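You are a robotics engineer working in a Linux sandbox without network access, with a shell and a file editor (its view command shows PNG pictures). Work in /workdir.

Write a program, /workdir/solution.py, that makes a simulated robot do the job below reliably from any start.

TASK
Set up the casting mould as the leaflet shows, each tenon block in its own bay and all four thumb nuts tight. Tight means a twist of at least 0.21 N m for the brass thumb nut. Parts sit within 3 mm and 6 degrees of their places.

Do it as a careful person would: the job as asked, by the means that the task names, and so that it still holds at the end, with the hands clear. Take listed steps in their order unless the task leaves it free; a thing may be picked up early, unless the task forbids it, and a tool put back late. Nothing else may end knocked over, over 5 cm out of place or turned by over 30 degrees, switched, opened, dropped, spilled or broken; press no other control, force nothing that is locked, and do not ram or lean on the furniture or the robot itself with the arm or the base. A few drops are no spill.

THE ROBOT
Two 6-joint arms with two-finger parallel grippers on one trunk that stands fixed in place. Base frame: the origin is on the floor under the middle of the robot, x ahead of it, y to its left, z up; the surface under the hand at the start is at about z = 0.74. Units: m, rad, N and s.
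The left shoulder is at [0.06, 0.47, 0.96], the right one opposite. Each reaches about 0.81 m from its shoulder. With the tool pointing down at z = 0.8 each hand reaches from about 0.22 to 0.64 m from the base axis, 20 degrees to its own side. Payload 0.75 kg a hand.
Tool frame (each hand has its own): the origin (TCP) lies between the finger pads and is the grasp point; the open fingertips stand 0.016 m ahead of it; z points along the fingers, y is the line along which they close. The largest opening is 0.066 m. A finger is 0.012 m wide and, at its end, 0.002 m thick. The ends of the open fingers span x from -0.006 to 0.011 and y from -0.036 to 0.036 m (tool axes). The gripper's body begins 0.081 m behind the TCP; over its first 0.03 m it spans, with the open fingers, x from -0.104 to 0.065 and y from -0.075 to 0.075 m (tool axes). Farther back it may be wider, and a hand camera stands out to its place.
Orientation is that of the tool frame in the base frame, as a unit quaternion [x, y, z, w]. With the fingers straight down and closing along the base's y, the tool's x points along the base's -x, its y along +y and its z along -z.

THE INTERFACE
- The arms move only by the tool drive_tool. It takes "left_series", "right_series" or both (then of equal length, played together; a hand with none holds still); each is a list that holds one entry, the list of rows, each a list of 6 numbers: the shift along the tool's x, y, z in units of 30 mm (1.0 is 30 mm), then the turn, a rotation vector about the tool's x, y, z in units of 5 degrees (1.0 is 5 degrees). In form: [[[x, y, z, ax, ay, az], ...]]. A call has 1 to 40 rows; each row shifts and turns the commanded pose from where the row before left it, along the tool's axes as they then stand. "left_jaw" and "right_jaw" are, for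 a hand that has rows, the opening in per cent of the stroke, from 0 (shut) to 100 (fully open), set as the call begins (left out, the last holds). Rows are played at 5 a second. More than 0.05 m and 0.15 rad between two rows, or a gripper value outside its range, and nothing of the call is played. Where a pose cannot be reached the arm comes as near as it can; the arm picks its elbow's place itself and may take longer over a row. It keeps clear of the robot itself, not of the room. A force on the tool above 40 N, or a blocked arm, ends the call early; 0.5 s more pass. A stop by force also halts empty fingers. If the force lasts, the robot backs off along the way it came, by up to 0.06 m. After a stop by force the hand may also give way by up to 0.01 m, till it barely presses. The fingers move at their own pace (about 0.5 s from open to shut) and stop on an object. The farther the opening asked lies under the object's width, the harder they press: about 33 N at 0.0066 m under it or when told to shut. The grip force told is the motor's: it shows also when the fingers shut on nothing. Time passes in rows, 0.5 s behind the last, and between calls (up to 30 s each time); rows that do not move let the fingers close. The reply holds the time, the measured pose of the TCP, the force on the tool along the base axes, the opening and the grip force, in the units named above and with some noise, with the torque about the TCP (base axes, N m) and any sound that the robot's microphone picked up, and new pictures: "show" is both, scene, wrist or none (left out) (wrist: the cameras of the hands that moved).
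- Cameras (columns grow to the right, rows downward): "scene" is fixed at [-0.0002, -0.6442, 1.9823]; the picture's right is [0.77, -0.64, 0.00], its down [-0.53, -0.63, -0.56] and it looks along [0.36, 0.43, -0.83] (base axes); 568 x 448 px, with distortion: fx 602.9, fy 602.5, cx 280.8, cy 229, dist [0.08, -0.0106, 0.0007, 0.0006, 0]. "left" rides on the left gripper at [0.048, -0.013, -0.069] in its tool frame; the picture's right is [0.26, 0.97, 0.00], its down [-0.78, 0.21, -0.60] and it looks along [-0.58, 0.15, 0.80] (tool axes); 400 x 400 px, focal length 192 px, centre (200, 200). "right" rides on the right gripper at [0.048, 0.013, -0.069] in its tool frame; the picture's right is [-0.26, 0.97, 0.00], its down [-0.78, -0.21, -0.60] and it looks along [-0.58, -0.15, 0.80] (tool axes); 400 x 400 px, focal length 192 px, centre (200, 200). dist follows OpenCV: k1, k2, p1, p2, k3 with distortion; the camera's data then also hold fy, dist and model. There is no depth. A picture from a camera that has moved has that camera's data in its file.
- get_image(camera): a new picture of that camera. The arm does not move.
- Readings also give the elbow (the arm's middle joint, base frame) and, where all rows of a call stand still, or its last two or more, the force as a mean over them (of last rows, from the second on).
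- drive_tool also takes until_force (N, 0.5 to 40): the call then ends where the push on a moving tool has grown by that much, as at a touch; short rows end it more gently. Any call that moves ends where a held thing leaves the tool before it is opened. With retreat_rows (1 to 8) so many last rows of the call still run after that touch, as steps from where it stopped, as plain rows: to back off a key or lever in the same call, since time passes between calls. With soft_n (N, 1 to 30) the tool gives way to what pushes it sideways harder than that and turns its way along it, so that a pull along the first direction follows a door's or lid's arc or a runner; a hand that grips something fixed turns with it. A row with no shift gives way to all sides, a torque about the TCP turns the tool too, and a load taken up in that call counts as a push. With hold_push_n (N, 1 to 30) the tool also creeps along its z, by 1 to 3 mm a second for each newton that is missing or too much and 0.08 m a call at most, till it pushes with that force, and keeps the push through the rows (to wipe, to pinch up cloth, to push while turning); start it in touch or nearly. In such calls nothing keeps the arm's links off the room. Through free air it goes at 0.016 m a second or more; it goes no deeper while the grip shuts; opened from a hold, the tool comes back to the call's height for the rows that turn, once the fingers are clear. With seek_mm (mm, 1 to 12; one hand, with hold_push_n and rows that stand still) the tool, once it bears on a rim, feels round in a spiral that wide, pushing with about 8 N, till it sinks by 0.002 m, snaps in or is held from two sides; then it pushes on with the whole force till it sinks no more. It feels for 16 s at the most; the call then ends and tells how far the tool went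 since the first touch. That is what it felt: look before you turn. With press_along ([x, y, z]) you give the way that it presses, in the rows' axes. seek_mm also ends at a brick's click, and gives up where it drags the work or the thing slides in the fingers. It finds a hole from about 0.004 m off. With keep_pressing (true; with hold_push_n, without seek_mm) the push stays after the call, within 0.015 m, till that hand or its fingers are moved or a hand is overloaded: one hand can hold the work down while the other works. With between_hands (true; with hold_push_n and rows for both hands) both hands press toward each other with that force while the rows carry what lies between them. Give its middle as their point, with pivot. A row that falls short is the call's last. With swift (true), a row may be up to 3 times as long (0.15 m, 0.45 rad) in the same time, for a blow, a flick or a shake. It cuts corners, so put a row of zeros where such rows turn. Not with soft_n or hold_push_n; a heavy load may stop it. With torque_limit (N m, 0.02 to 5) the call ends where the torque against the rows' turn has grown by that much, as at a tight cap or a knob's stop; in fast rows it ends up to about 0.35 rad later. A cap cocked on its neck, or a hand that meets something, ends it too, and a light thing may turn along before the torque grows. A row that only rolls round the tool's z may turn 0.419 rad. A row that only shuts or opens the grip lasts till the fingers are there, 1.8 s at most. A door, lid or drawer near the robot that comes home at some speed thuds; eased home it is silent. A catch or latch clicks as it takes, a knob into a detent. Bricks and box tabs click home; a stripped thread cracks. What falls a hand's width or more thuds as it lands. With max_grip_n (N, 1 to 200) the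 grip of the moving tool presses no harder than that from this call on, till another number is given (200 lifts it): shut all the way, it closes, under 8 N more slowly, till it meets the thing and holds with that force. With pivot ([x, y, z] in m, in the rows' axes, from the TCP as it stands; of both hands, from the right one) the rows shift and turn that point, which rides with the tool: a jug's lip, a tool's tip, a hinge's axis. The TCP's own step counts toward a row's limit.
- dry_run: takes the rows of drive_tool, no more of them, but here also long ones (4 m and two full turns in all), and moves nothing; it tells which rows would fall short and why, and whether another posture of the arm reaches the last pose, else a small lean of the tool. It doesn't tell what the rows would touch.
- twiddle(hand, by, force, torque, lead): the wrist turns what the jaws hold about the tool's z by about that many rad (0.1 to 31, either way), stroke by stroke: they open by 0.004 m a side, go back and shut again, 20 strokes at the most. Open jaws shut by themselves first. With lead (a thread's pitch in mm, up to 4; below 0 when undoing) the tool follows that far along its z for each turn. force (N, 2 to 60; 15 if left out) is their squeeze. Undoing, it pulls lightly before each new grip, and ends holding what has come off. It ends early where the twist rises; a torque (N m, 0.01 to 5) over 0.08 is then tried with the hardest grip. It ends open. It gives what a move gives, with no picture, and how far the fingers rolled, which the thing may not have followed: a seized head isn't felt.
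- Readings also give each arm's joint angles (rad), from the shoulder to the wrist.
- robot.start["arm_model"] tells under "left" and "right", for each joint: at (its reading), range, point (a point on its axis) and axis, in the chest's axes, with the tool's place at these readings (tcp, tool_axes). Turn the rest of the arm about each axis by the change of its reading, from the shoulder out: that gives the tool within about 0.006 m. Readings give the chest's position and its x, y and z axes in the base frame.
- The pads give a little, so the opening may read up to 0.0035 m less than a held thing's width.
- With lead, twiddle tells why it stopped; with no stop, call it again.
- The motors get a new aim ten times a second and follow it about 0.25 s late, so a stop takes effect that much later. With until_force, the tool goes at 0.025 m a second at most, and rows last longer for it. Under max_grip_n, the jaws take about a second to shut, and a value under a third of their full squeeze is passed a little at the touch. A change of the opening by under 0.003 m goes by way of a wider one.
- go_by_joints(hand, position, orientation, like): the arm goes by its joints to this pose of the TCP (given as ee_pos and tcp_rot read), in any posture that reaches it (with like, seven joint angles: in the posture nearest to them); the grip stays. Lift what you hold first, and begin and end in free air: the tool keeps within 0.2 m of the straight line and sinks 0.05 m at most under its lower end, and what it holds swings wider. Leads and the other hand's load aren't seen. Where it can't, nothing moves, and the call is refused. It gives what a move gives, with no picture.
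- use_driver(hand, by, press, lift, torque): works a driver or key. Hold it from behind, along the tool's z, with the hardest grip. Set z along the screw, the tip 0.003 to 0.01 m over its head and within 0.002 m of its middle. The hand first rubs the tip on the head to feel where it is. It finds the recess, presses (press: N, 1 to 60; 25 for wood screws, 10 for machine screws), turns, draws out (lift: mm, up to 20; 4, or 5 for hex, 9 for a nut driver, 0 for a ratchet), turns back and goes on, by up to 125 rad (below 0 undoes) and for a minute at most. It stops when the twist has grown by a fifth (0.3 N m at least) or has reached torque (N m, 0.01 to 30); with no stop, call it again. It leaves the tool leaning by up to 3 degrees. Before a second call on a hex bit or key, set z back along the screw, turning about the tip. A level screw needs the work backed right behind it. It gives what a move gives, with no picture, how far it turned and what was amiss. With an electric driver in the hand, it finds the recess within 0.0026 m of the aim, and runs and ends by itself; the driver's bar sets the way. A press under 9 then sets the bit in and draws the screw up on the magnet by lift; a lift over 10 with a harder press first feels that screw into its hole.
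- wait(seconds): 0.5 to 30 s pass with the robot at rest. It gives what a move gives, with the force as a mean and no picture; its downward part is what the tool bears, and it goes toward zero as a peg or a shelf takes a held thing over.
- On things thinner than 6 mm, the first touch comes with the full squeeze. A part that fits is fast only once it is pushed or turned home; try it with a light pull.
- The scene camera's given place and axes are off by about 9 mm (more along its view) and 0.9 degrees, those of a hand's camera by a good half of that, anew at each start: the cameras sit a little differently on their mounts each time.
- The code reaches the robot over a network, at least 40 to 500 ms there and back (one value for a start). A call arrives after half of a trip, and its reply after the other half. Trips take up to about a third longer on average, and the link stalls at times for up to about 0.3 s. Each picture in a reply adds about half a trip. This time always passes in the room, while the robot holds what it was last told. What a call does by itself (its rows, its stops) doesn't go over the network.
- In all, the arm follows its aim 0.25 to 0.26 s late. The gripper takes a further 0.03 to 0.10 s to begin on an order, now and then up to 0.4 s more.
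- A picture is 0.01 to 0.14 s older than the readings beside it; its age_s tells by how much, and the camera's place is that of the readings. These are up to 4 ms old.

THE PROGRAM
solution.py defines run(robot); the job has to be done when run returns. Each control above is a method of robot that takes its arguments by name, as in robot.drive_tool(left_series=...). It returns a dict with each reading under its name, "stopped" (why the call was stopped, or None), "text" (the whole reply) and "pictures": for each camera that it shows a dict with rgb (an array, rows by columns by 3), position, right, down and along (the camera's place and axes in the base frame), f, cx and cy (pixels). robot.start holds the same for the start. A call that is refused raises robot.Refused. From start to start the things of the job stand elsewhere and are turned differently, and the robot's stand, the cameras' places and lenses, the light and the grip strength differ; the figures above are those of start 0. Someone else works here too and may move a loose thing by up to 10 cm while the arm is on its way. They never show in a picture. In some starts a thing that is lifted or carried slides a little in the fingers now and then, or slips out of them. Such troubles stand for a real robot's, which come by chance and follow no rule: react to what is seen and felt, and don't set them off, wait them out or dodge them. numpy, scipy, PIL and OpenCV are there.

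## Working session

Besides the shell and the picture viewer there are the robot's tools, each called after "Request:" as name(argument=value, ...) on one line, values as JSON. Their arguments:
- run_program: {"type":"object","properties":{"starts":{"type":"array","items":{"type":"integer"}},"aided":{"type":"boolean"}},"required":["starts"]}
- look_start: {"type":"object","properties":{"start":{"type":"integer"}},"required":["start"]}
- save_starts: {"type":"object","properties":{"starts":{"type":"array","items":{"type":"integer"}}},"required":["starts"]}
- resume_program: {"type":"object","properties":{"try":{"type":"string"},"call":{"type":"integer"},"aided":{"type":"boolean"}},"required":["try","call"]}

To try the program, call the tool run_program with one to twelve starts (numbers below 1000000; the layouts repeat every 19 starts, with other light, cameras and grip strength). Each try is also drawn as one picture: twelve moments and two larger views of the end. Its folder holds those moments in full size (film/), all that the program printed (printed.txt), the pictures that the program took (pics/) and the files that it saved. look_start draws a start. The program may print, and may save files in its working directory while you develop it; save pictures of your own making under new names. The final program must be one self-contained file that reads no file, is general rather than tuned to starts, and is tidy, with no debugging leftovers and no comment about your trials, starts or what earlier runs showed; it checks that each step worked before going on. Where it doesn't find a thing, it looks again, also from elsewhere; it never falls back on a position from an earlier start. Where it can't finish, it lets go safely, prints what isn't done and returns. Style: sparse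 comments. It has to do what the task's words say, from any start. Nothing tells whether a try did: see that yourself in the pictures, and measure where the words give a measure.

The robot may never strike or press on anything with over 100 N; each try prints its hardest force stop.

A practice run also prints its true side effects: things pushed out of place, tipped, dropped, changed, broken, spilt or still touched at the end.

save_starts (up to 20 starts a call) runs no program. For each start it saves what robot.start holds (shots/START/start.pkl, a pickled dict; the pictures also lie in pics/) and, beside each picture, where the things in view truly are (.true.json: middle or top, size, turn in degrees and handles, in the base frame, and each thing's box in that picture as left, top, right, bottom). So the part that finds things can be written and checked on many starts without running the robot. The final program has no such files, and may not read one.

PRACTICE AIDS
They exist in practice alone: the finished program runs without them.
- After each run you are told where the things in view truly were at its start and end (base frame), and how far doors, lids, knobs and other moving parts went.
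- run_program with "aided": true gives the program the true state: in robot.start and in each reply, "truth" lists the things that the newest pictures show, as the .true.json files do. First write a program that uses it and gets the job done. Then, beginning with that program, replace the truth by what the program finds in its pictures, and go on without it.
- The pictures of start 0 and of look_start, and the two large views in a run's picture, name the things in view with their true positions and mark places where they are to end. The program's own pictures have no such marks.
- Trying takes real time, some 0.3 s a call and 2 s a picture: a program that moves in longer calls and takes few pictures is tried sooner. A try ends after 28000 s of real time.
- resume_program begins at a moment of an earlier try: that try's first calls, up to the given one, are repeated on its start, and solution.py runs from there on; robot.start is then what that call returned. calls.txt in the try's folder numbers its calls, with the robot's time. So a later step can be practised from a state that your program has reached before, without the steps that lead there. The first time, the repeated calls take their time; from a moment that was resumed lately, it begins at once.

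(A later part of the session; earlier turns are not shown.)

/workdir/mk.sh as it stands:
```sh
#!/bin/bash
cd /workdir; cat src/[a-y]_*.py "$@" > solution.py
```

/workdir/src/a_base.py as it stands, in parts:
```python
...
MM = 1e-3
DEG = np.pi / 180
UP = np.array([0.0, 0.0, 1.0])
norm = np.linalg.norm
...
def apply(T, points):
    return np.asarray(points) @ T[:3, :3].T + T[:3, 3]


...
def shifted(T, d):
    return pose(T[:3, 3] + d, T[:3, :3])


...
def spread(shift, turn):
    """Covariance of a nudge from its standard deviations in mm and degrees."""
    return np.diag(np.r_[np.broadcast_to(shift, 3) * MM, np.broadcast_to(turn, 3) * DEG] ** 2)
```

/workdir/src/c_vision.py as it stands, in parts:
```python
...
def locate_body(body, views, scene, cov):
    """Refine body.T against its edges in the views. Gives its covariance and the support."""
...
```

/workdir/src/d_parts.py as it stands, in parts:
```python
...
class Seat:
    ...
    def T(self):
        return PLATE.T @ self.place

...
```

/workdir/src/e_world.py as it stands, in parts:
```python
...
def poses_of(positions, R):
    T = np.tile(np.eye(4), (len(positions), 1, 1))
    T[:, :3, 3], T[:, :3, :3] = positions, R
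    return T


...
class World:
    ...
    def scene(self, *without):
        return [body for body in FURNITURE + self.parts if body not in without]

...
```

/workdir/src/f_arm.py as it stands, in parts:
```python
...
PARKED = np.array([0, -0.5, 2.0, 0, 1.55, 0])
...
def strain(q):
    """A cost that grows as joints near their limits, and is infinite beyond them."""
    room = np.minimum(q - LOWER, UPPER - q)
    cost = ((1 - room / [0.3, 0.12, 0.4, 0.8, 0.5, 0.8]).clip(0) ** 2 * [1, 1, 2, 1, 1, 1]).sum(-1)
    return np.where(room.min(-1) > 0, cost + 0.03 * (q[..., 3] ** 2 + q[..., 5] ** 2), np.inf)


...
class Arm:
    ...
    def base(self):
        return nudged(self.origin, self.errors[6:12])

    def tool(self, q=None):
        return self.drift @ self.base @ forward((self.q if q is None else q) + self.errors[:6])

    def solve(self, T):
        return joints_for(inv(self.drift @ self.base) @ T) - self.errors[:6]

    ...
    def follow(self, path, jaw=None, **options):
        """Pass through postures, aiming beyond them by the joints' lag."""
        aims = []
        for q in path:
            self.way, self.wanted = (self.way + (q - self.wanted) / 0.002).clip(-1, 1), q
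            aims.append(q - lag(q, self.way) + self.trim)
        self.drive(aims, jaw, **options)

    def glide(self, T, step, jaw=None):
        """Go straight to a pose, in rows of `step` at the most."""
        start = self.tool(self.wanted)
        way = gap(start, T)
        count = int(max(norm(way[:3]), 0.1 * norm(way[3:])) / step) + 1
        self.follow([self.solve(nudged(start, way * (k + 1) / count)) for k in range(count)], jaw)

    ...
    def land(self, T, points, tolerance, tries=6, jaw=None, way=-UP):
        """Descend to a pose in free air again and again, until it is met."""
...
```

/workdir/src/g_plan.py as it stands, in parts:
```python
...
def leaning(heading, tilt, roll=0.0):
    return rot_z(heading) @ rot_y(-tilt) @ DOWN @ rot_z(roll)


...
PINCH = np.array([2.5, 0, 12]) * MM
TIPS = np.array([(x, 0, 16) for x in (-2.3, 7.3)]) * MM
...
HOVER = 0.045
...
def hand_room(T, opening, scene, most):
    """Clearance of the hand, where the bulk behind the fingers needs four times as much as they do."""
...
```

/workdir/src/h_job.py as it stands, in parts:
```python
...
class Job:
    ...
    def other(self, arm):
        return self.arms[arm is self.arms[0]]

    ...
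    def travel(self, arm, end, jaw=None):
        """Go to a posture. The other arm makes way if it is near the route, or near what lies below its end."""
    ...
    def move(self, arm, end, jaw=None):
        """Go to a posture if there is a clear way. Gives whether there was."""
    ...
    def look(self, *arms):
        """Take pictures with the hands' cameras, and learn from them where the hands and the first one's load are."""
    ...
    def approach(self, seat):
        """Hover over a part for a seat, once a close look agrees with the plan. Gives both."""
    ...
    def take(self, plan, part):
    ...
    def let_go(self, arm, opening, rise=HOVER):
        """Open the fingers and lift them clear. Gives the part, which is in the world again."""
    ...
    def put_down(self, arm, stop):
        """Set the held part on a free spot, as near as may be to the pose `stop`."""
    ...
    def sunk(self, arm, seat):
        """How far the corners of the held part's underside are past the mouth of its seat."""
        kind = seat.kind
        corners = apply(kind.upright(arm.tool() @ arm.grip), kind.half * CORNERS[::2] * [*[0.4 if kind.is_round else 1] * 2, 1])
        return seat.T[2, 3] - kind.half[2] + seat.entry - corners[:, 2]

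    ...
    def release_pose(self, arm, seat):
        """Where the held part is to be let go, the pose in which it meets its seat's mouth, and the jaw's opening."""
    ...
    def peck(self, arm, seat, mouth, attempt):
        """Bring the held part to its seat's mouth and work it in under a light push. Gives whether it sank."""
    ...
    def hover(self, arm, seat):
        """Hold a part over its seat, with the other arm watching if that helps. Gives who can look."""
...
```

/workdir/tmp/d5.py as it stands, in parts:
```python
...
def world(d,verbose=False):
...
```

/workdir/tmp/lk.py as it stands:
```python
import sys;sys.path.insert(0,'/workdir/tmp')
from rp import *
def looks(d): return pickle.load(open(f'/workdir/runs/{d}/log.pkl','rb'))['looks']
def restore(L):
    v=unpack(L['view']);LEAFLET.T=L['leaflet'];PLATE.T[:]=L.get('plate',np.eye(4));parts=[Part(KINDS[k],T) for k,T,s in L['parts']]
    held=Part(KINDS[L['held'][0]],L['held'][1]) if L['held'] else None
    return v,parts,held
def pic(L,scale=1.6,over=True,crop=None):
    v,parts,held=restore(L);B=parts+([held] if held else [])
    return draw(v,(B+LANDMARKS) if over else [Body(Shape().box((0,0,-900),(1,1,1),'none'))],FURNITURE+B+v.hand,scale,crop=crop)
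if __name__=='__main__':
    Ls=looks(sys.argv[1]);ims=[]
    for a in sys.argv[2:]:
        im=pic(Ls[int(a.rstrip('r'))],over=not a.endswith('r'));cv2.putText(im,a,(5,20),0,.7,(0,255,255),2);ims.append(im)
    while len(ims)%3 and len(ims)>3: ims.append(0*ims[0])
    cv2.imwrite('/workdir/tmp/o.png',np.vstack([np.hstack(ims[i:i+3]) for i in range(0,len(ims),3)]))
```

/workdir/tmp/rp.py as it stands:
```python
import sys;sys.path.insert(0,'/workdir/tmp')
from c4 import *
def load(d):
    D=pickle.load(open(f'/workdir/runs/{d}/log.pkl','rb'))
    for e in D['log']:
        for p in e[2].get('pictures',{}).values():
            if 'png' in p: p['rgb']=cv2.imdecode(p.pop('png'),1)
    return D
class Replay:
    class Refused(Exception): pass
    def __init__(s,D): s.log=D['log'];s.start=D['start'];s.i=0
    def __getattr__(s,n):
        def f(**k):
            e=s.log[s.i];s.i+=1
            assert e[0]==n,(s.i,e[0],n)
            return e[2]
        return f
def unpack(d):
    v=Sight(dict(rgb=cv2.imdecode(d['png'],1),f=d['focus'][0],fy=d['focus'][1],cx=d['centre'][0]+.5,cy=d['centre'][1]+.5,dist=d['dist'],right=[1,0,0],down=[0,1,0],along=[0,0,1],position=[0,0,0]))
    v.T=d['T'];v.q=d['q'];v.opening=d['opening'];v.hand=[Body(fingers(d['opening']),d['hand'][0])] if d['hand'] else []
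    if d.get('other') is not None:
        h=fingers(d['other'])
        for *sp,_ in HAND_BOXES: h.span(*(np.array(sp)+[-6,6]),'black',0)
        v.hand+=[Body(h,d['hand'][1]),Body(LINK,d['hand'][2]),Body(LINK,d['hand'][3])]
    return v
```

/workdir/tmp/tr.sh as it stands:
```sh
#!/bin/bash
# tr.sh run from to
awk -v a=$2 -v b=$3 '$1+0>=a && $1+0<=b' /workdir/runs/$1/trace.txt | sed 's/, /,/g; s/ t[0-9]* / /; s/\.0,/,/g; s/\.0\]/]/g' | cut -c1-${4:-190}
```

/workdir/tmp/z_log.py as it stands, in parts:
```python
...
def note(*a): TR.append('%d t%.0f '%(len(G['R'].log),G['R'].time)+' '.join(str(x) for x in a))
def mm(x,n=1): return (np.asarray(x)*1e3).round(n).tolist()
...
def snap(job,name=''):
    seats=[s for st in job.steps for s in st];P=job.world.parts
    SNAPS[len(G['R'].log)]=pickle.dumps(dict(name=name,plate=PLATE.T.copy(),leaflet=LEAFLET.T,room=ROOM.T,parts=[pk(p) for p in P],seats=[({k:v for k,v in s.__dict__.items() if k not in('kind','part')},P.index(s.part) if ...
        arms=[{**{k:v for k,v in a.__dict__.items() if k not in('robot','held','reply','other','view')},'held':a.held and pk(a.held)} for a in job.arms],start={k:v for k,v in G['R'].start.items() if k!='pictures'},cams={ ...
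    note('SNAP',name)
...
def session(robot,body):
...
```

```bash
cd /workdir && export OPENBLAS_NUM_THREADS=1; python3 - <<'E'
import pickle
D=pickle.load(open('runs/023_start1/log.pkl','rb'))
for n in (27,30): print(D['log'][n-1][2]['text'],'\n', {k:v for k,v in D['log'][n-1][2].items() if not k.startswith(('left','right','text','chest'))})
E
python3 tmp/lk.py 023_start1 4r 5r 6r 7r 8r 9r
```

```text
time: 1211.0
left_ee_pos: [0.3526, 0.0847, 0.9612]
left_tcp_rot: [0.542, 0.764, -0.204, 0.284]
left_wrist_force: [1.4, 0.0, -0.5]
left_mean force: [0.69, -0.77, -0.47]
left_torque: [0.01, -0.03, -0.02]
left_grip_width: 0.0654
left_grip_force: 0.0
left_joint angles: [0.808, 0.122, 0.0, 1.93, 0.607, 0.501, -0.878]
left_elbow: [0.1235, 0.4012, 1.2528]
right_ee_pos: [0.3991, -0.0247, 0.8556]
right_tcp_rot: [0.874, 0.485, -0.023, -0.002]
right_wrist_force: [-4.9, -6.8, 0.5]
right_mean force: [-5.71, -6.98, -0.35]
right_torque: [0.14, -0.25, 0.03]
right_grip_width: 0.0653
right_grip_force: 0.0
right_joint angles: [0.911, 0.895, 0.0, 0.829, 0.023, 1.456, 3.039]
right_elbow: [0.2264, -0.2557, 1.1006]
chest position: [0.0, 0.0001, 0.9602]
chest axes: [[1.0, 0.0, 0.0], [0.0, 1.0, 0.0], [0.0, 0.0, 1.0]]
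fingers rolled: 3.072
strokes: 5 
 {'stopped': None, 'time': 1211.0, 'fingers rolled': 3.072, 'strokes': 5, 'pictures': {}}
time: 1252.4
left_ee_pos: [0.3525, 0.0848, 0.9616]
left_tcp_rot: [0.542, 0.764, -0.204, 0.286]
left_wrist_force: [-1.4, -0.6, -0.6]
left_torque: [0.02, 0.0, -0.04]
left_grip_width: 0.0654
left_grip_force: 0.0
left_joint angles: [0.808, 0.12, 0.0, 1.93, 0.607, 0.501, -0.878]
left_elbow: [0.1235, 0.4012, 1.2528]
right_ee_pos: [0.3994, -0.0246, 0.8978]
right_tcp_rot: [0.878, 0.477, -0.033, 0.0]
right_wrist_force: [-8.0, -11.8, -5.5]
right_torque: [0.22, -0.26, 0.02]
right_grip_width: 0.066
right_grip_force: 0.1
right_joint angles: [0.911, 0.901, 0.0, 0.681, 0.026, 1.621, 3.056]
right_elbow: [0.2266, -0.2536, 1.1016]
chest position: [0.0, 0.0001, 0.9602]
chest axes: [[1.0, 0.0, 0.0], [0.0, 1.0, 0.0], [0.0, 0.0, 1.0]]
stopped: the force on the tool changed by as much as was asked; the commanded pose is now the measured one
fingers rolled: 0.908
strokes: 1 
 {'stopped': 'the force on the tool changed by as much as was asked; the commanded pose is now the measured one', 'time': 1252.4, 'fingers rolled': 0.908, 'strokes': 1, 'pictures': {}}
```

View /workdir/tmp/o.png

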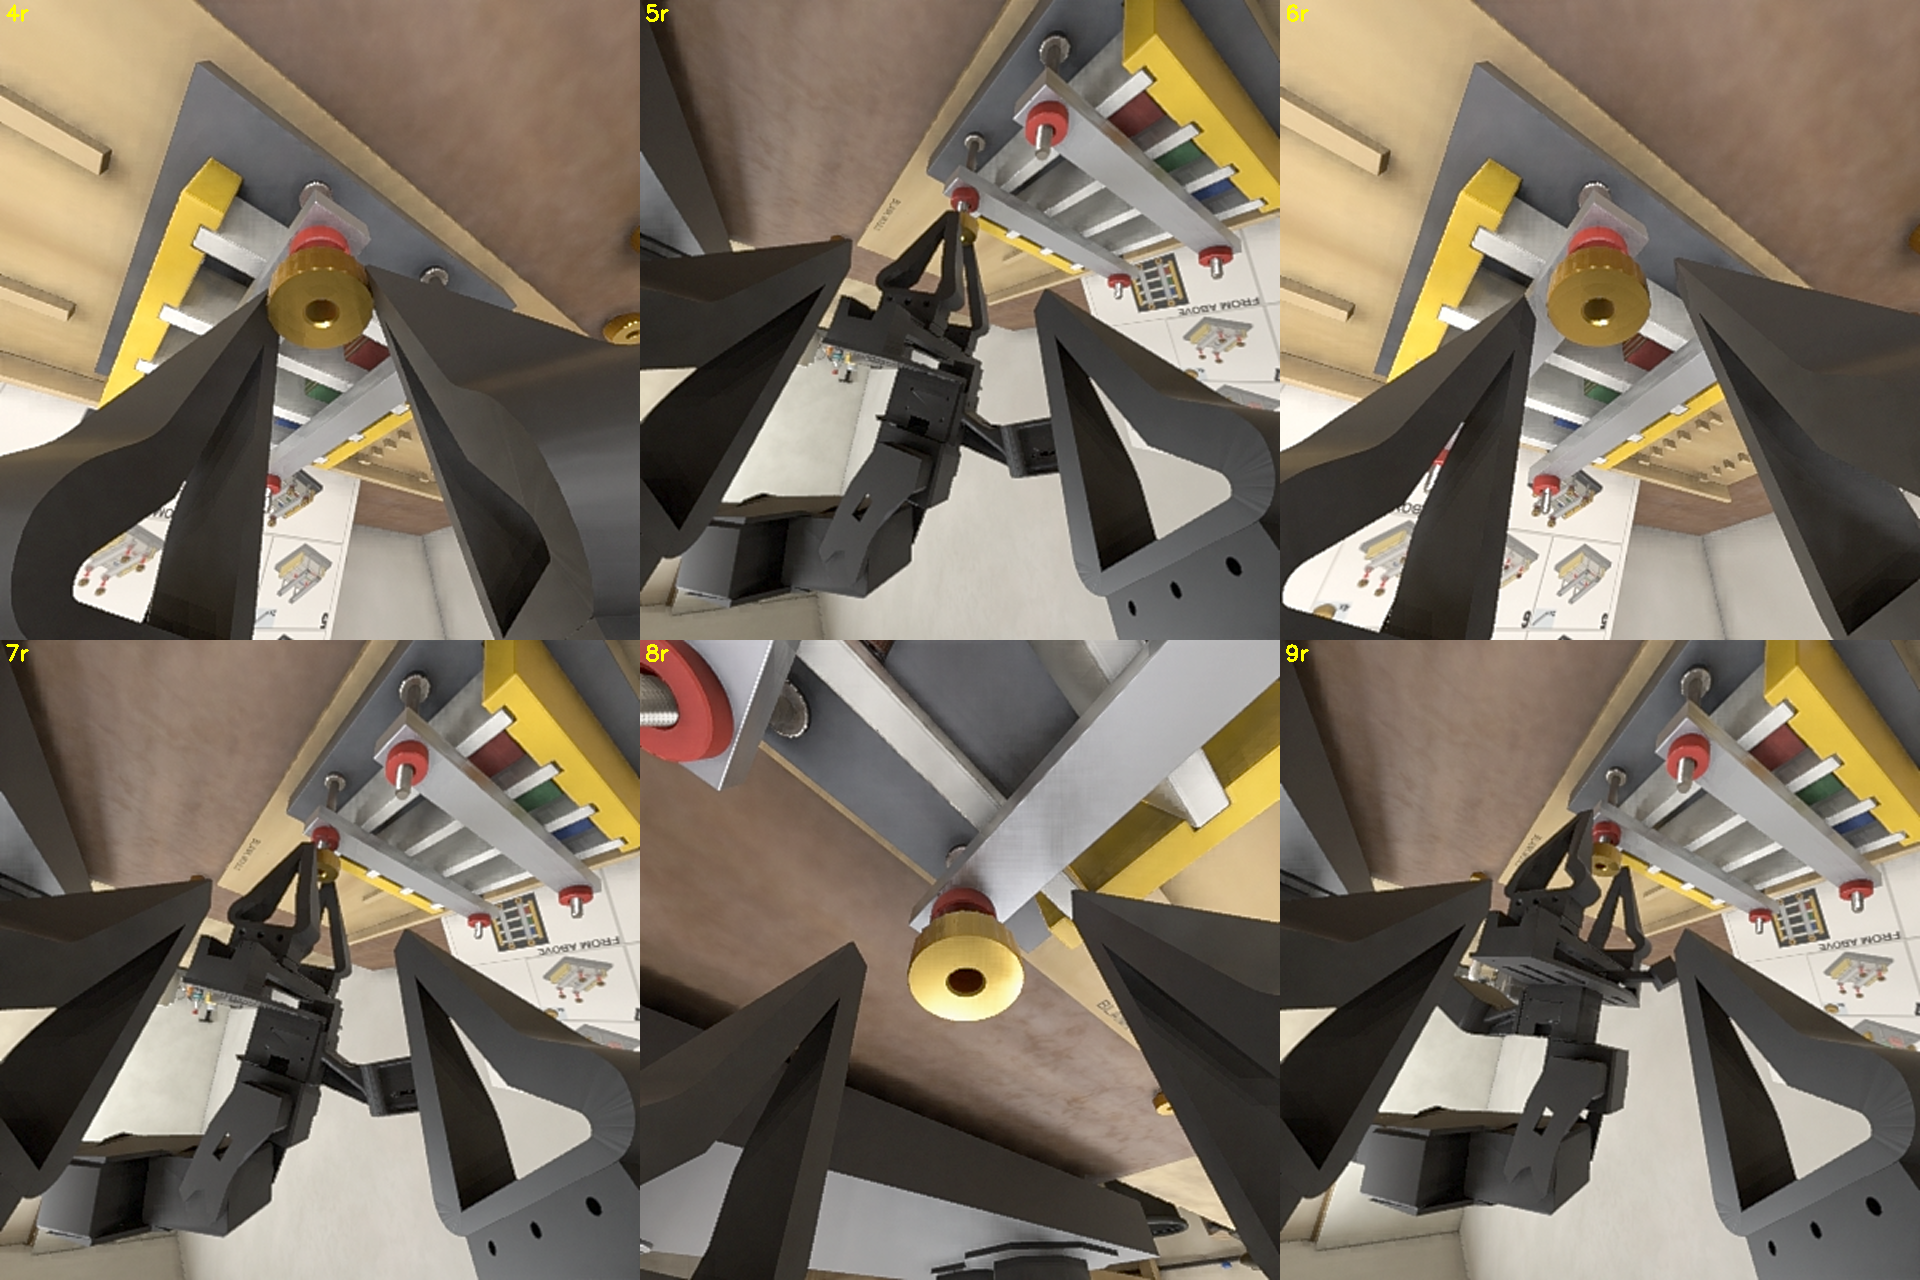

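```bash
cd /workdir && export OPENBLAS_NUM_THREADS=1; python3 - <<'E'
import pickle,numpy as np
rows=[]
for d in '021_start1 021_start2 021_start3 021_start4 021_start6 021_start10'.split():
    D=pickle.load(open(f'runs/{d}/log.pkl','rb'))
    for i,(n,k,r,tag,A) in enumerate(D['log']):
        if n!='drive_tool': continue
        h='left' if 'left_series' in k else 'right'
        q=r[h+'_joint angles'];rows.append((q[3],np.linalg.norm(r[h+'_wrist_force']),q[5]))
        if r['stopped']: print(d,i+1,h,np.round(q,2),r[h+'_wrist_force'],r['stopped'][:200])
rows=np.array(rows)
for a in np.arange(.4,1.3,.05):
    s=rows[(rows[:,0]>=a)&(rows[:,0]<a+.05),1]
    if len(s): print('%.2f'%a,len(s),np.percentile(s,[50,90,100]).round(0))
E
```

```text
021_start1 371 right [ 1.14  1.06  0.    0.74 -0.91  1.1  -1.67] [-3.9, -7.9, -0.6] stopped in row 11 (right hand): the force on the tool passed its limit at 40 N (the readings are from after the stop); the commanded pose is now the measured one
021_start2 335 left [ 1.01  0.45  0.    1.49 -0.61  1.12  0.59] [6.5, -10.1, 0.7] stopped in row 21 (left hand): the held thing left the tool; the commanded pose is now the measured one
021_start4 161 left [ 0.59  1.13  0.    0.46  0.32  1.35 -0.98] [-13.8, 8.4, -0.7] stopped in row 4 (left hand): the force on the tool passed its limit at 40 N (the readings are from after the stop); the commanded pose is now the measured one
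021_start6 389 right [ 0.9   0.9   0.    0.87 -0.32  0.99 -2.05] [-4.1, -4.2, 0.3] stopped in row 3 (right hand): the force on the tool passed its limit at 40 N (the readings are from after the stop); the commanded pose is now the measured one
0.40 3 [19. 27. 29.]
0.45 11 [25. 33. 34.]
0.50 17 [24. 33. 34.]
0.55 33 [27. 35. 35.]
0.60 43 [18. 27. 34.]
0.65 71 [20. 26. 38.]
0.70 110 [18. 30. 36.]
0.75 166 [22. 29. 35.]
0.80 165 [19. 29. 32.]
0.85 139 [18. 28. 32.]
0.90 147 [16. 27. 30.]
0.95 137 [19. 26. 31.]
1.00 119 [16. 24. 27.]
1.05 53 [12. 20. 25.]
1.10 56 [13. 21. 24.]
1.15 26 [17. 22. 23.]
1.20 46 [15. 20. 22.]
1.25 56 [13. 17. 22.]
```

```bash
cd /workdir && cat src/a_base.py | sed -n 1,91p | grep -n "^def \|^[A-Z]" ; grep -n "def \|^class " src/e_world.py src/c_vision.py src/b_shapes.py; sed -n '/def judge/,/def stripes/p' src/e_world.py | head -90
```

```text
10:MM = 1e-3
11:DEG = np.pi / 180
12:UP = np.array([0.0, 0.0, 1.0])
14:RANDOM = np.random.default_rng(0)
19:def rot_x(a):
24:def rot_y(a):
29:def rot_z(a):
34:def rot(vector):
38:def rotvec(R):
42:def pose(p=(0, 0, 0), R=None):
50:def inv(T):
54:def apply(T, points):
58:def nudged(T, d):
63:def shifted(T, d):
67:def gap(A, B):
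72:def unit(v):
76:def yaw_of(T):
80:def tilt_of(T):
84:def wrap(a, period=2 * np.pi):
88:def spread(shift, turn):
src/e_world.py:3:class Sight(View):
src/e_world.py:6:    def sort_colours(self, scene):
src/e_world.py:32:    def render(self, scene):
src/e_world.py:39:    def overlap(self, kind, poses, evidence, depth):
src/e_world.py:52:def climb(merit, mean, sigma, count=250, rounds=6):
src/e_world.py:63:def poses_of(positions, R):
src/e_world.py:69:def turns_by(vectors):
src/e_world.py:73:class Ground:
src/e_world.py:76:    def __init__(self, scene, centre):
src/e_world.py:84:    def __call__(self, points):
src/e_world.py:89:def overlaps(kind, poses, seen):
src/e_world.py:93:def best_resting(kind, R, near, ground, seen):
src/e_world.py:95:    def poses(x):
src/e_world.py:103:def best_leaning(kind, start, slant, ground, seen):
src/e_world.py:105:    def poses(x):
src/e_world.py:108:    def merit(x):
src/e_world.py:118:def lying_flat(kind, T, ground):
src/e_world.py:131:def find_tray(picture):
src/e_world.py:157:class World:
src/e_world.py:160:    def __init__(self):
src/e_world.py:163:    def scene(self, *without):
src/e_world.py:166:    def loose(self, kind):
src/e_world.py:169:    def find_leaflet(self, views):
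src/e_world.py:174:        def merit(x):
src/e_world.py:187:    def coverage(self, part, view):
src/e_world.py:203:    def coverage_in(self, part, views):
src/e_world.py:207:    def missing(self):
src/e_world.py:210:    def check_racks(self, views):
src/e_world.py:218:    def absorb(self, view, *spared):
src/e_world.py:230:    def discover(self, view, kinds):
src/e_world.py:256:    def explain(self, view, kinds, blob, evidence, depth):
src/e_world.py:284:    def crossing(self, part):
src/e_world.py:289:    def review(self, views, parts=None):
src/e_world.py:298:    def prune(self):
src/e_world.py:304:    def refit(self, part, views, thorough=False):
src/e_world.py:310:        def is_level(T):
src/e_world.py:313:        def settle(T):
src/e_world.py:319:        def polish(T):
src/e_world.py:343:    def confirm(self, part, view):
src/e_world.py:360:    def support(self, body, view):
src/e_world.py:366:    def judge(self, part, views, fits, poses):
src/e_world.py:376:    def is_seated(self, part, seat, views):
src/e_world.py:396:    def evidence_for(self, part, view):
src/e_world.py:406:    def stripes(T, views):
src/c_vision.py:8:class View:
src/c_vision.py:11:    def __init__(self, picture):
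src/c_vision.py:22:    def project(self, points):
src/c_vision.py:35:    def rays(self, pixels):
src/c_vision.py:41:    def on_level(self, pixels, z):
src/c_vision.py:45:    def inside(self, pixels, border=3):
src/c_vision.py:48:    def colours(self, pixels, grain=1):
src/c_vision.py:58:def outline(body, view, pitch):
src/c_vision.py:93:def contrast_space(log_step):
src/c_vision.py:99:class Edges:
src/c_vision.py:102:    def __init__(self, view, bodies, scene, pitch=5.0):
src/c_vision.py:141:    def jacobian(self, centre):
src/c_vision.py:145:    def search(self, reach, keep=6):
src/c_vision.py:169:def solve_edges(J, offset, score, weight, mean, cov, widely, starts=3):
src/c_vision.py:176:    def support(x, sigma):
src/c_vision.py:209:def search_reach(J, cov):
src/c_vision.py:213:def locate_camera(view, scene, cov, play=1e-3):
src/c_vision.py:241:def locate_body(body, views, scene, cov):
src/b_shapes.py:15:class Shape:
src/b_shapes.py:20:    def __init__(self, grain=0.0):
src/b_shapes.py:25:    def grow(self, points):
src/b_shapes.py:28:    def box(self, centre, size, material, weight=1.0, R=np.eye(3)):
src/b_shapes.py:37:    def span(self, x, y, z, material, weight=1.0):
src/b_shapes.py:41:    def cylinder(self, xy, z, diameter, material, weight=1.0, rims=(1, 1)):
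src/b_shapes.py:50:    def hole(self, xy, levels, diameter, weight=1.0):
src/b_shapes.py:54:    def recess(self, xy, z, size, weight=1.0):
src/b_shapes.py:60:    def hull(self, points, material):
src/b_shapes.py:67:class Body:
src/b_shapes.py:68:    def __init__(self, shape, T=None):
src/b_shapes.py:72:def cast(bodies, origin, rays):
src/b_shapes.py:78:    def slab(o, d, half):
src/b_shapes.py:82:    def keep(near, far, normals, stuff, axes):
src/b_shapes.py:121:def outside(excess):
src/b_shapes.py:126:def clearance(points, bodies, most=0.03):
src/b_shapes.py:145:def level_under(point, bodies):
    def judge(self, part, views, fits, poses):
        """Merits of some poses of a part, from the support of their edges and the hue within their outlines."""
        score, area = np.zeros((2, len(poses)))
        for view in views:
            evidence, depth = self.evidence_for(part, view)
            for k, T in enumerate(poses):
                shown = view.render([Body(part.shape, T)])[0] < depth
                score[k], area[k] = score[k] + evidence[::2, ::2][shown].sum(), area[k] + shown.sum()
        return fits + score / max(area.mean(), 30) * (0.1 if part.kind.hue in ('pale', 'gold') else 0.5)

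    def is_seated(self, part, seat, views):
        """Whether a part is in a seat, as it is unless the views show it elsewhere or not at all."""
        kind, believed, slant = part.kind, part.T, np.clip(0.1 / part.kind.half.max(), 1, 5)
        part.T = seat.T.copy()
        if sum(self.coverage(part, view)[1] for view in views) < 120:
            return True
        found = []
        for T, cov in ((seat.T, spread((0.7, 0.7, 0.2), 0.3 * slant)), (believed, spread(3, 2 * slant))):
            part.T = T.copy()
            found.append((locate_body(part, views, self.scene(), cov)[1], part.T))
        part.T = found[0][1]
        shown = self.coverage_in(part, views) > 0.45
        if not shown or found[0][0] < 0.25:
            part.T = believed
            found.append((self.refit(part, views, thorough=True), part.T))
        merits = self.judge(part, views, *zip(*found))
        merits[0] += 0.08 if shown else -1
        part.fit, part.T = found[merits.argmax()]
        return shown and norm(apply(kind.nearest(part.T, seat.T), kind.rim) - apply(seat.T, kind.rim), axis=1).max() < 3 * MM

    def evidence_for(self, part, view):
        """A view's evidence for a part, less what other parts account for, and the depth of what may hide it."""
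        scene = self.scene(part, TABLE)
        depth, owner = view.render(scene)
        hue = view.hues[part.kind.hue]
        alike = [k for k, body in enumerate(scene) if body is LEAFLET or body in self.parts and body.kind.hue == part.kind.hue]
        known = np.isin(owner, alike).repeat(2, 0).repeat(2, 1)
        return cv2.GaussianBlur(np.where(known, hue.clip(max=0), hue), (0, 0), 0.8), depth

    @staticmethod
    def stripes(T, views):
```

```bash
cd /workdir && cat > tmp/n2.py <<'E'
def say(arm,tag):
    r=arm.reply;n=arm.name
    return ' '.join(map(str,(tag,mm(apply(arm.tool(),PINCH)-G['spot']),'F',np.round(r[n+'_wrist_force']).astype(int).tolist(),'Mz',r[n+'_torque'][2],'w',r[n+'_grip_width'],r.get(n+'_grip_force'),*[l for l in r['text'].split('\n') if not l.startswith(('left','right','time','chest'))])))
def height(job,part,eyes):
    V=job.look(*eyes);part.T[:2,3]=G['seat'].T[:2,3];locate_body(part,V,job.world.scene(),spread((0.3,0.3,1.5),0.2));note('  nut at',mm(part.T[:3,3]))
def sweep_for(arms,spot,scene):
    best=(-9,)
    for arm,lean in itertools.product(arms,np.arange(0,61,5)*DEG):
        out=spot-arm.base[:3,3]
        R=np.array([leaning(np.arctan2(out[1],out[0])+h,lean) for h in np.arange(90,-91,-7.5)*DEG])
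        tools=poses_of(spot-R@PINCH,R);q=arm.solve(tools)
        ok=(strain(q)<1.2)&(q[:,2]>0.68)
        ok=[o and hand_room(T,42,scene,3*MM)>2.5*MM for o,T in zip(ok,tools)]
        run=max((list(g) for o,g in itertools.groupby(range(len(ok)),ok.__getitem__) if o),key=len,default=[])
        if run:
            v=len(run)-3*lean-2*strain(q[run]).mean()
            if v>best[0]: best=(v,arm,R[run],lean)
    return best[1:]
def put_nut(job,seat):
    while True:
        plan,part=job.approach(seat);job.take(plan,part)
        if plan.direct: break
        job.put_down(plan.arm,plan.stop)
    arm=plan.arm
    eyes=job.hover(arm,seat);job.look(*eyes)
    for k in range(6):
        goal,mouth,opening=job.release_pose(arm,seat)
        job.peck(arm,seat,mouth,k)
        job.look(*eyes);note('  sunk',mm(job.sunk(arm,seat)))
        if job.sunk(arm,seat).mean()>3.2*MM: break
        arm.glide(shifted(arm.tool(),9*MM*UP),4*MM);job.look(*eyes)
    job.let_go(arm,opening);part.T=seat.T.copy();part.T[2,3]=0.101
    G['seat']=seat;height(job,part,eyes)
    return part
def screw(job,seat,part,limit):
    spot=part.T[:3,3]+4*MM*UP;G['spot']=spot
    arm,R,lean=sweep_for(job.arms,spot,job.world.scene(part))
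    note('NUT',arm.name,'lean',round(lean/DEG),'arc',(len(R)-1)*7.5)
    tools=poses_of(spot-R@PINCH,R)
    job.travel(arm,arm.solve(shifted(tools[0],0.04*UP)),42)
    job.move(job.other(arm),PARKED)
    height(job,part,(arm,))
    arm.land(tools[0],TIPS,1.2*MM,4,42)
    turned=0;arc=(len(R)-1)*7.5;still=0;jaw=26
    for n in range(limit):
        spot=G['spot']=np.r_[seat.T[:2,3],part.T[2,3]+4*MM];tools=poses_of(spot-R@PINCH,R)
        a=say(arm,'open')
        sink=np.linspace(0,1,len(R)).clip(max=0.4)/0.4*2*MM
        arm.follow([arm.wanted]*2+[arm.solve(shifted(T,-d*UP)) for T,d in zip(tools,sink)],jaw);b=say(arm,'| end')
        arm.follow([arm.wanted]*1+list(arm.solve(tools[::-1])),42)
        arm.trim=(arm.trim+0.4*(arm.solve(tools[0])-arm.q)).clip(-.04,.04)
        turned+=arc;note(turned,a,b)
        if n%max(1,round(330/arc))==0:
            z=part.T[2,3];height(job,part,(arm,))
            if z-part.T[2,3]<0.25*MM and part.T[2,3]<0.096:
                still+=1;jaw=[26,24,0,0,0][still]
                if still>2: break
    arm.glide(shifted(arm.tool(arm.wanted),HOVER*UP),7*MM)
def body(job):
    for seat,limit in ((job.seats[-1],22),(job.seats[-3],40)):
        part=put_nut(job,seat);snap(job,'put')
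        screw(job,seat,part,limit)
def run(robot): session(robot,body)
E
./mk.sh tmp/z_log.py tmp/r.py tmp/n2.py
```

```text
(no output)
```

Request:
resume_program(try="021_start1", call=613)

```text
start 1: the program ran to its end; ended at 1353 s after 67 calls; force stops 0; side effects: mould nut is still touched; picture: runs/024_start1/film.png
truly, at the start (base frame, m): red tenon block middle [0.307, -0.15, 0.756], turned -5.0 degrees; green tenon block middle [0.391, -0.24, 0.768], turned 58.0 degrees; blue tenon block middle [0.521, -0.268, 0.768], turned -22.0 degrees; yellow end wall middle [0.581, 0.277, 0.775], turned -90.0 degrees; yellow end wall middle [0.628, 0.277, 0.775], turned -90.0 degrees; white bay wall middle [0.397, 0.277, 0.773], turned -90.0 degrees; white bay wall middle [0.442, 0.277, 0.773], turned -90.0 degrees; white bay wall middle [0.487, 0.277, 0.773], turned -90.0 degrees; white bay wall middle [0.532, 0.277, 0.773], turned -90.0 degrees; aluminium clamp bar middle [0.51, -0.127, 0.768], turned -90.0 degrees; aluminium clamp bar middle [0.51, -0.183, 0.768], turned -90.0 degrees; thick red washer middle [0.409, -0.327, 0.756], turned -58.0 degrees; thick red washer middle [0.497, -0.409, 0.744], turned 18.0 degrees; thick red washer middle [0.466, -0.333, 0.756], turned 65.0 degrees; thick red washer middle [0.425, -0.438, 0.744], turned -112.0 degrees; brass thumb nut middle [0.343, -0.377, 0.748], turned -104.0 degrees
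truly, at the end (base frame, m): red tenon block middle [0.462, 0.084, 0.785], turned 86.0 degrees; green tenon block middle [0.507, 0.08, 0.785], turned -94.0 degrees; blue tenon block middle [0.552, 0.077, 0.785], turned 86.0 degrees; yellow end wall middle [0.499, -0.049, 0.792], turned 176.0 degrees; yellow end wall middle [0.51, 0.117, 0.792], turned -4.0 degrees; white bay wall middle [0.436, 0.038, 0.795], turned -94.0 degrees; white bay wall middle [0.573, 0.029, 0.795], turned 86.0 degrees; white bay wall middle [0.481, 0.035, 0.795], turned -94.0 degrees; white bay wall middle [0.527, 0.032, 0.795], turned -94.0 degrees; aluminium clamp bar middle [0.506, 0.076, 0.822], turned -94.0 degrees; aluminium clamp bar middle [0.501, -0.007, 0.827], turned -93.0 degrees; thick red washer middle [0.411, 0.083, 0.833], turned 50.0 degrees; thick red washer middle [0.597, -0.014, 0.845], turned 110.0 degrees; thick red washer middle [0.603, 0.069, 0.832], turned 26.0 degrees; thick red washer middle [0.406, -0.002, 0.831], turned -60.0 degrees; brass thumb nut middle [0.343, -0.377, 0.748], turned -104.0 degrees
EXC Trouble('the right arm stopped: stopped in row 19 (right hand): the held thing left the tool; the commanded pose is now the measured one')
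seated 15 troubles 1 cpu 8
```

```bash
cd /workdir; tmp/tr.sh 024_start1 17 400 220 | sed 's/look#.* pl/pl/' 
```

```text
18  land [2.7,1.4,1]
19   peck 0 [-0.9,-1.3,-5.6][0.3,-0.4,-0.5]
21  pl [-0.3,0.4,0.6] held[0.54,0.54,0.54][0.61,0.61,0.61] [-0.1,-0.1,0.2][-0,0.5,0] at [-96.4,-42.8,102.4] w28.2
21   sunk [5.6,5.6,5.5,5.5]
26  pl [-0.3,0.4,0.6]
26   nut at [-95.7,-42.6,100.3]
26 SNAP put
26 NUT right lean 0 arc 180.0
29  pl [-1,0.1,0.4]
29   nut at [-96.6,-42.3,99.3]
31  land [3.5,1.2]
33 180.0 open [0.9,1,3] F [-4,-3,3] Mz -0.05 w 0.0423 0.0 | end [0.3,-0.4,1] F [-3,-2,-8] Mz 0.04 w 0.0285 15.7
34  pl [-1.1,0.1,0.5]
34   nut at [-96.7,-42.4,99.2]
36 360.0 open [-2.6,3.1,0.9] F [18,24,-1] Mz -0.01 w 0.0416 0.1 | end [3.5,-2.8,-0.2] F [12,16,0] Mz 0.09 w 0.0284 16.3
38 540.0 open [-0.6,1.8,1.2] F [14,18,-3] Mz 0.01 w 0.0425 0.0 | end [2.3,-1.6,0.5] F [12,14,0] Mz 0.08 w 0.0284 15.7
39  pl [-1.2,0.3,0.6]
39   nut at [-96.7,-42.4,98]
41 720.0 open [0,1.7,2] F [16,21,-2] Mz -0.02 w 0.0427 0.1 | end [1.2,-0.6,1.3] F [5,7,0] Mz 0.05 w 0.0285 16.3
43 900.0 open [-0.1,1.1,0.6] F [16,22,0] Mz 0.03 w 0.0417 0.1 | end [1.3,-0.8,-0.2] F [16,22,0] Mz 0.11 w 0.0287 16.7
44  pl [-1.3,0.7,0.7]
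44   nut at [-96.7,-42.1,96.6]
46 1080.0 open [0.3,1.7,1.5] F [17,23,-2] Mz -0.02 w 0.0426 0.0 | end [1.2,-0.8,0.8] F [14,19,0] Mz 0.1 w 0.0288 16.0
48 1260.0 open [-0.6,0.9,0.9] F [18,22,-1] Mz -0.01 w 0.0417 0.0 | end [1.6,-1,0.2] F [10,12,-1] Mz 0.09 w 0.0287 15.5
49  pl [-1.3,0.8,0.7]
49   nut at [-96.7,-42,95.3]
51 1440.0 open [0.7,1.3,2.1] F [19,24,-1] Mz 0.0 w 0.0425 0.1 | end [0.7,-0.3,1.2] F [16,22,2] Mz 0.06 w 0.0287 16.2
53 1620.0 open [0.6,0.9,0] F [19,24,-2] Mz 0.0 w 0.0416 0.2 | end [1.1,-0.5,-1] F [12,15,0] Mz 0.02 w 0.0287 16.1
54  pl [-1.1,0.8,0.6]
54   nut at [-96.6,-41.7,94.4]
56 1800.0 open [0.5,0.9,0.9] F [19,24,-2] Mz 0.0 w 0.0418 0.0 | end [0.6,-0.4,0.1] F [10,15,0] Mz 0.04 w 0.0285 16.0
58 1980.0 open [1.8,1.1,0.3] F [19,24,-1] Mz 0.02 w 0.0416 0.0 | end [0.3,0.4,-0.9] F [14,20,0] Mz 0.07 w 0.0286 16.2
59  pl [-1,1.1,0.5]
59   nut at [-96.6,-41.4,92.9]
61 2160.0 open [0.3,1.7,2.1] F [18,24,-2] Mz 0.01 w 0.0415 0.1 | end [1.3,-0.4,1.4] F [15,20,1] Mz 0.09 w 0.0287 16.3
63 2340.0 open [1.2,2.7,2.8] F [9,11,-4] Mz 0.0 w 0.0427 0.0 | end [4.2,-1,2.3] F [8,9,0] Mz 0.2 w 0.0292 18.7
64  pl [-0.1,1.8,0]
64   nut at [-96,-39.9,92]
66 2520.0 open [0.7,2.6,3.6] F [18,25,-2] Mz 0.0 w 0.0423 0.1 | end [9.3,-5.2,1.8] F [13,14,0] Mz 0.12 w 0.0274 9.7
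67 TROUBLE the right arm stopped: stopped in row 19 (right hand): the held thing left the tool; the commanded pose is now the measured one
67 Traceback (most recent call last):
```

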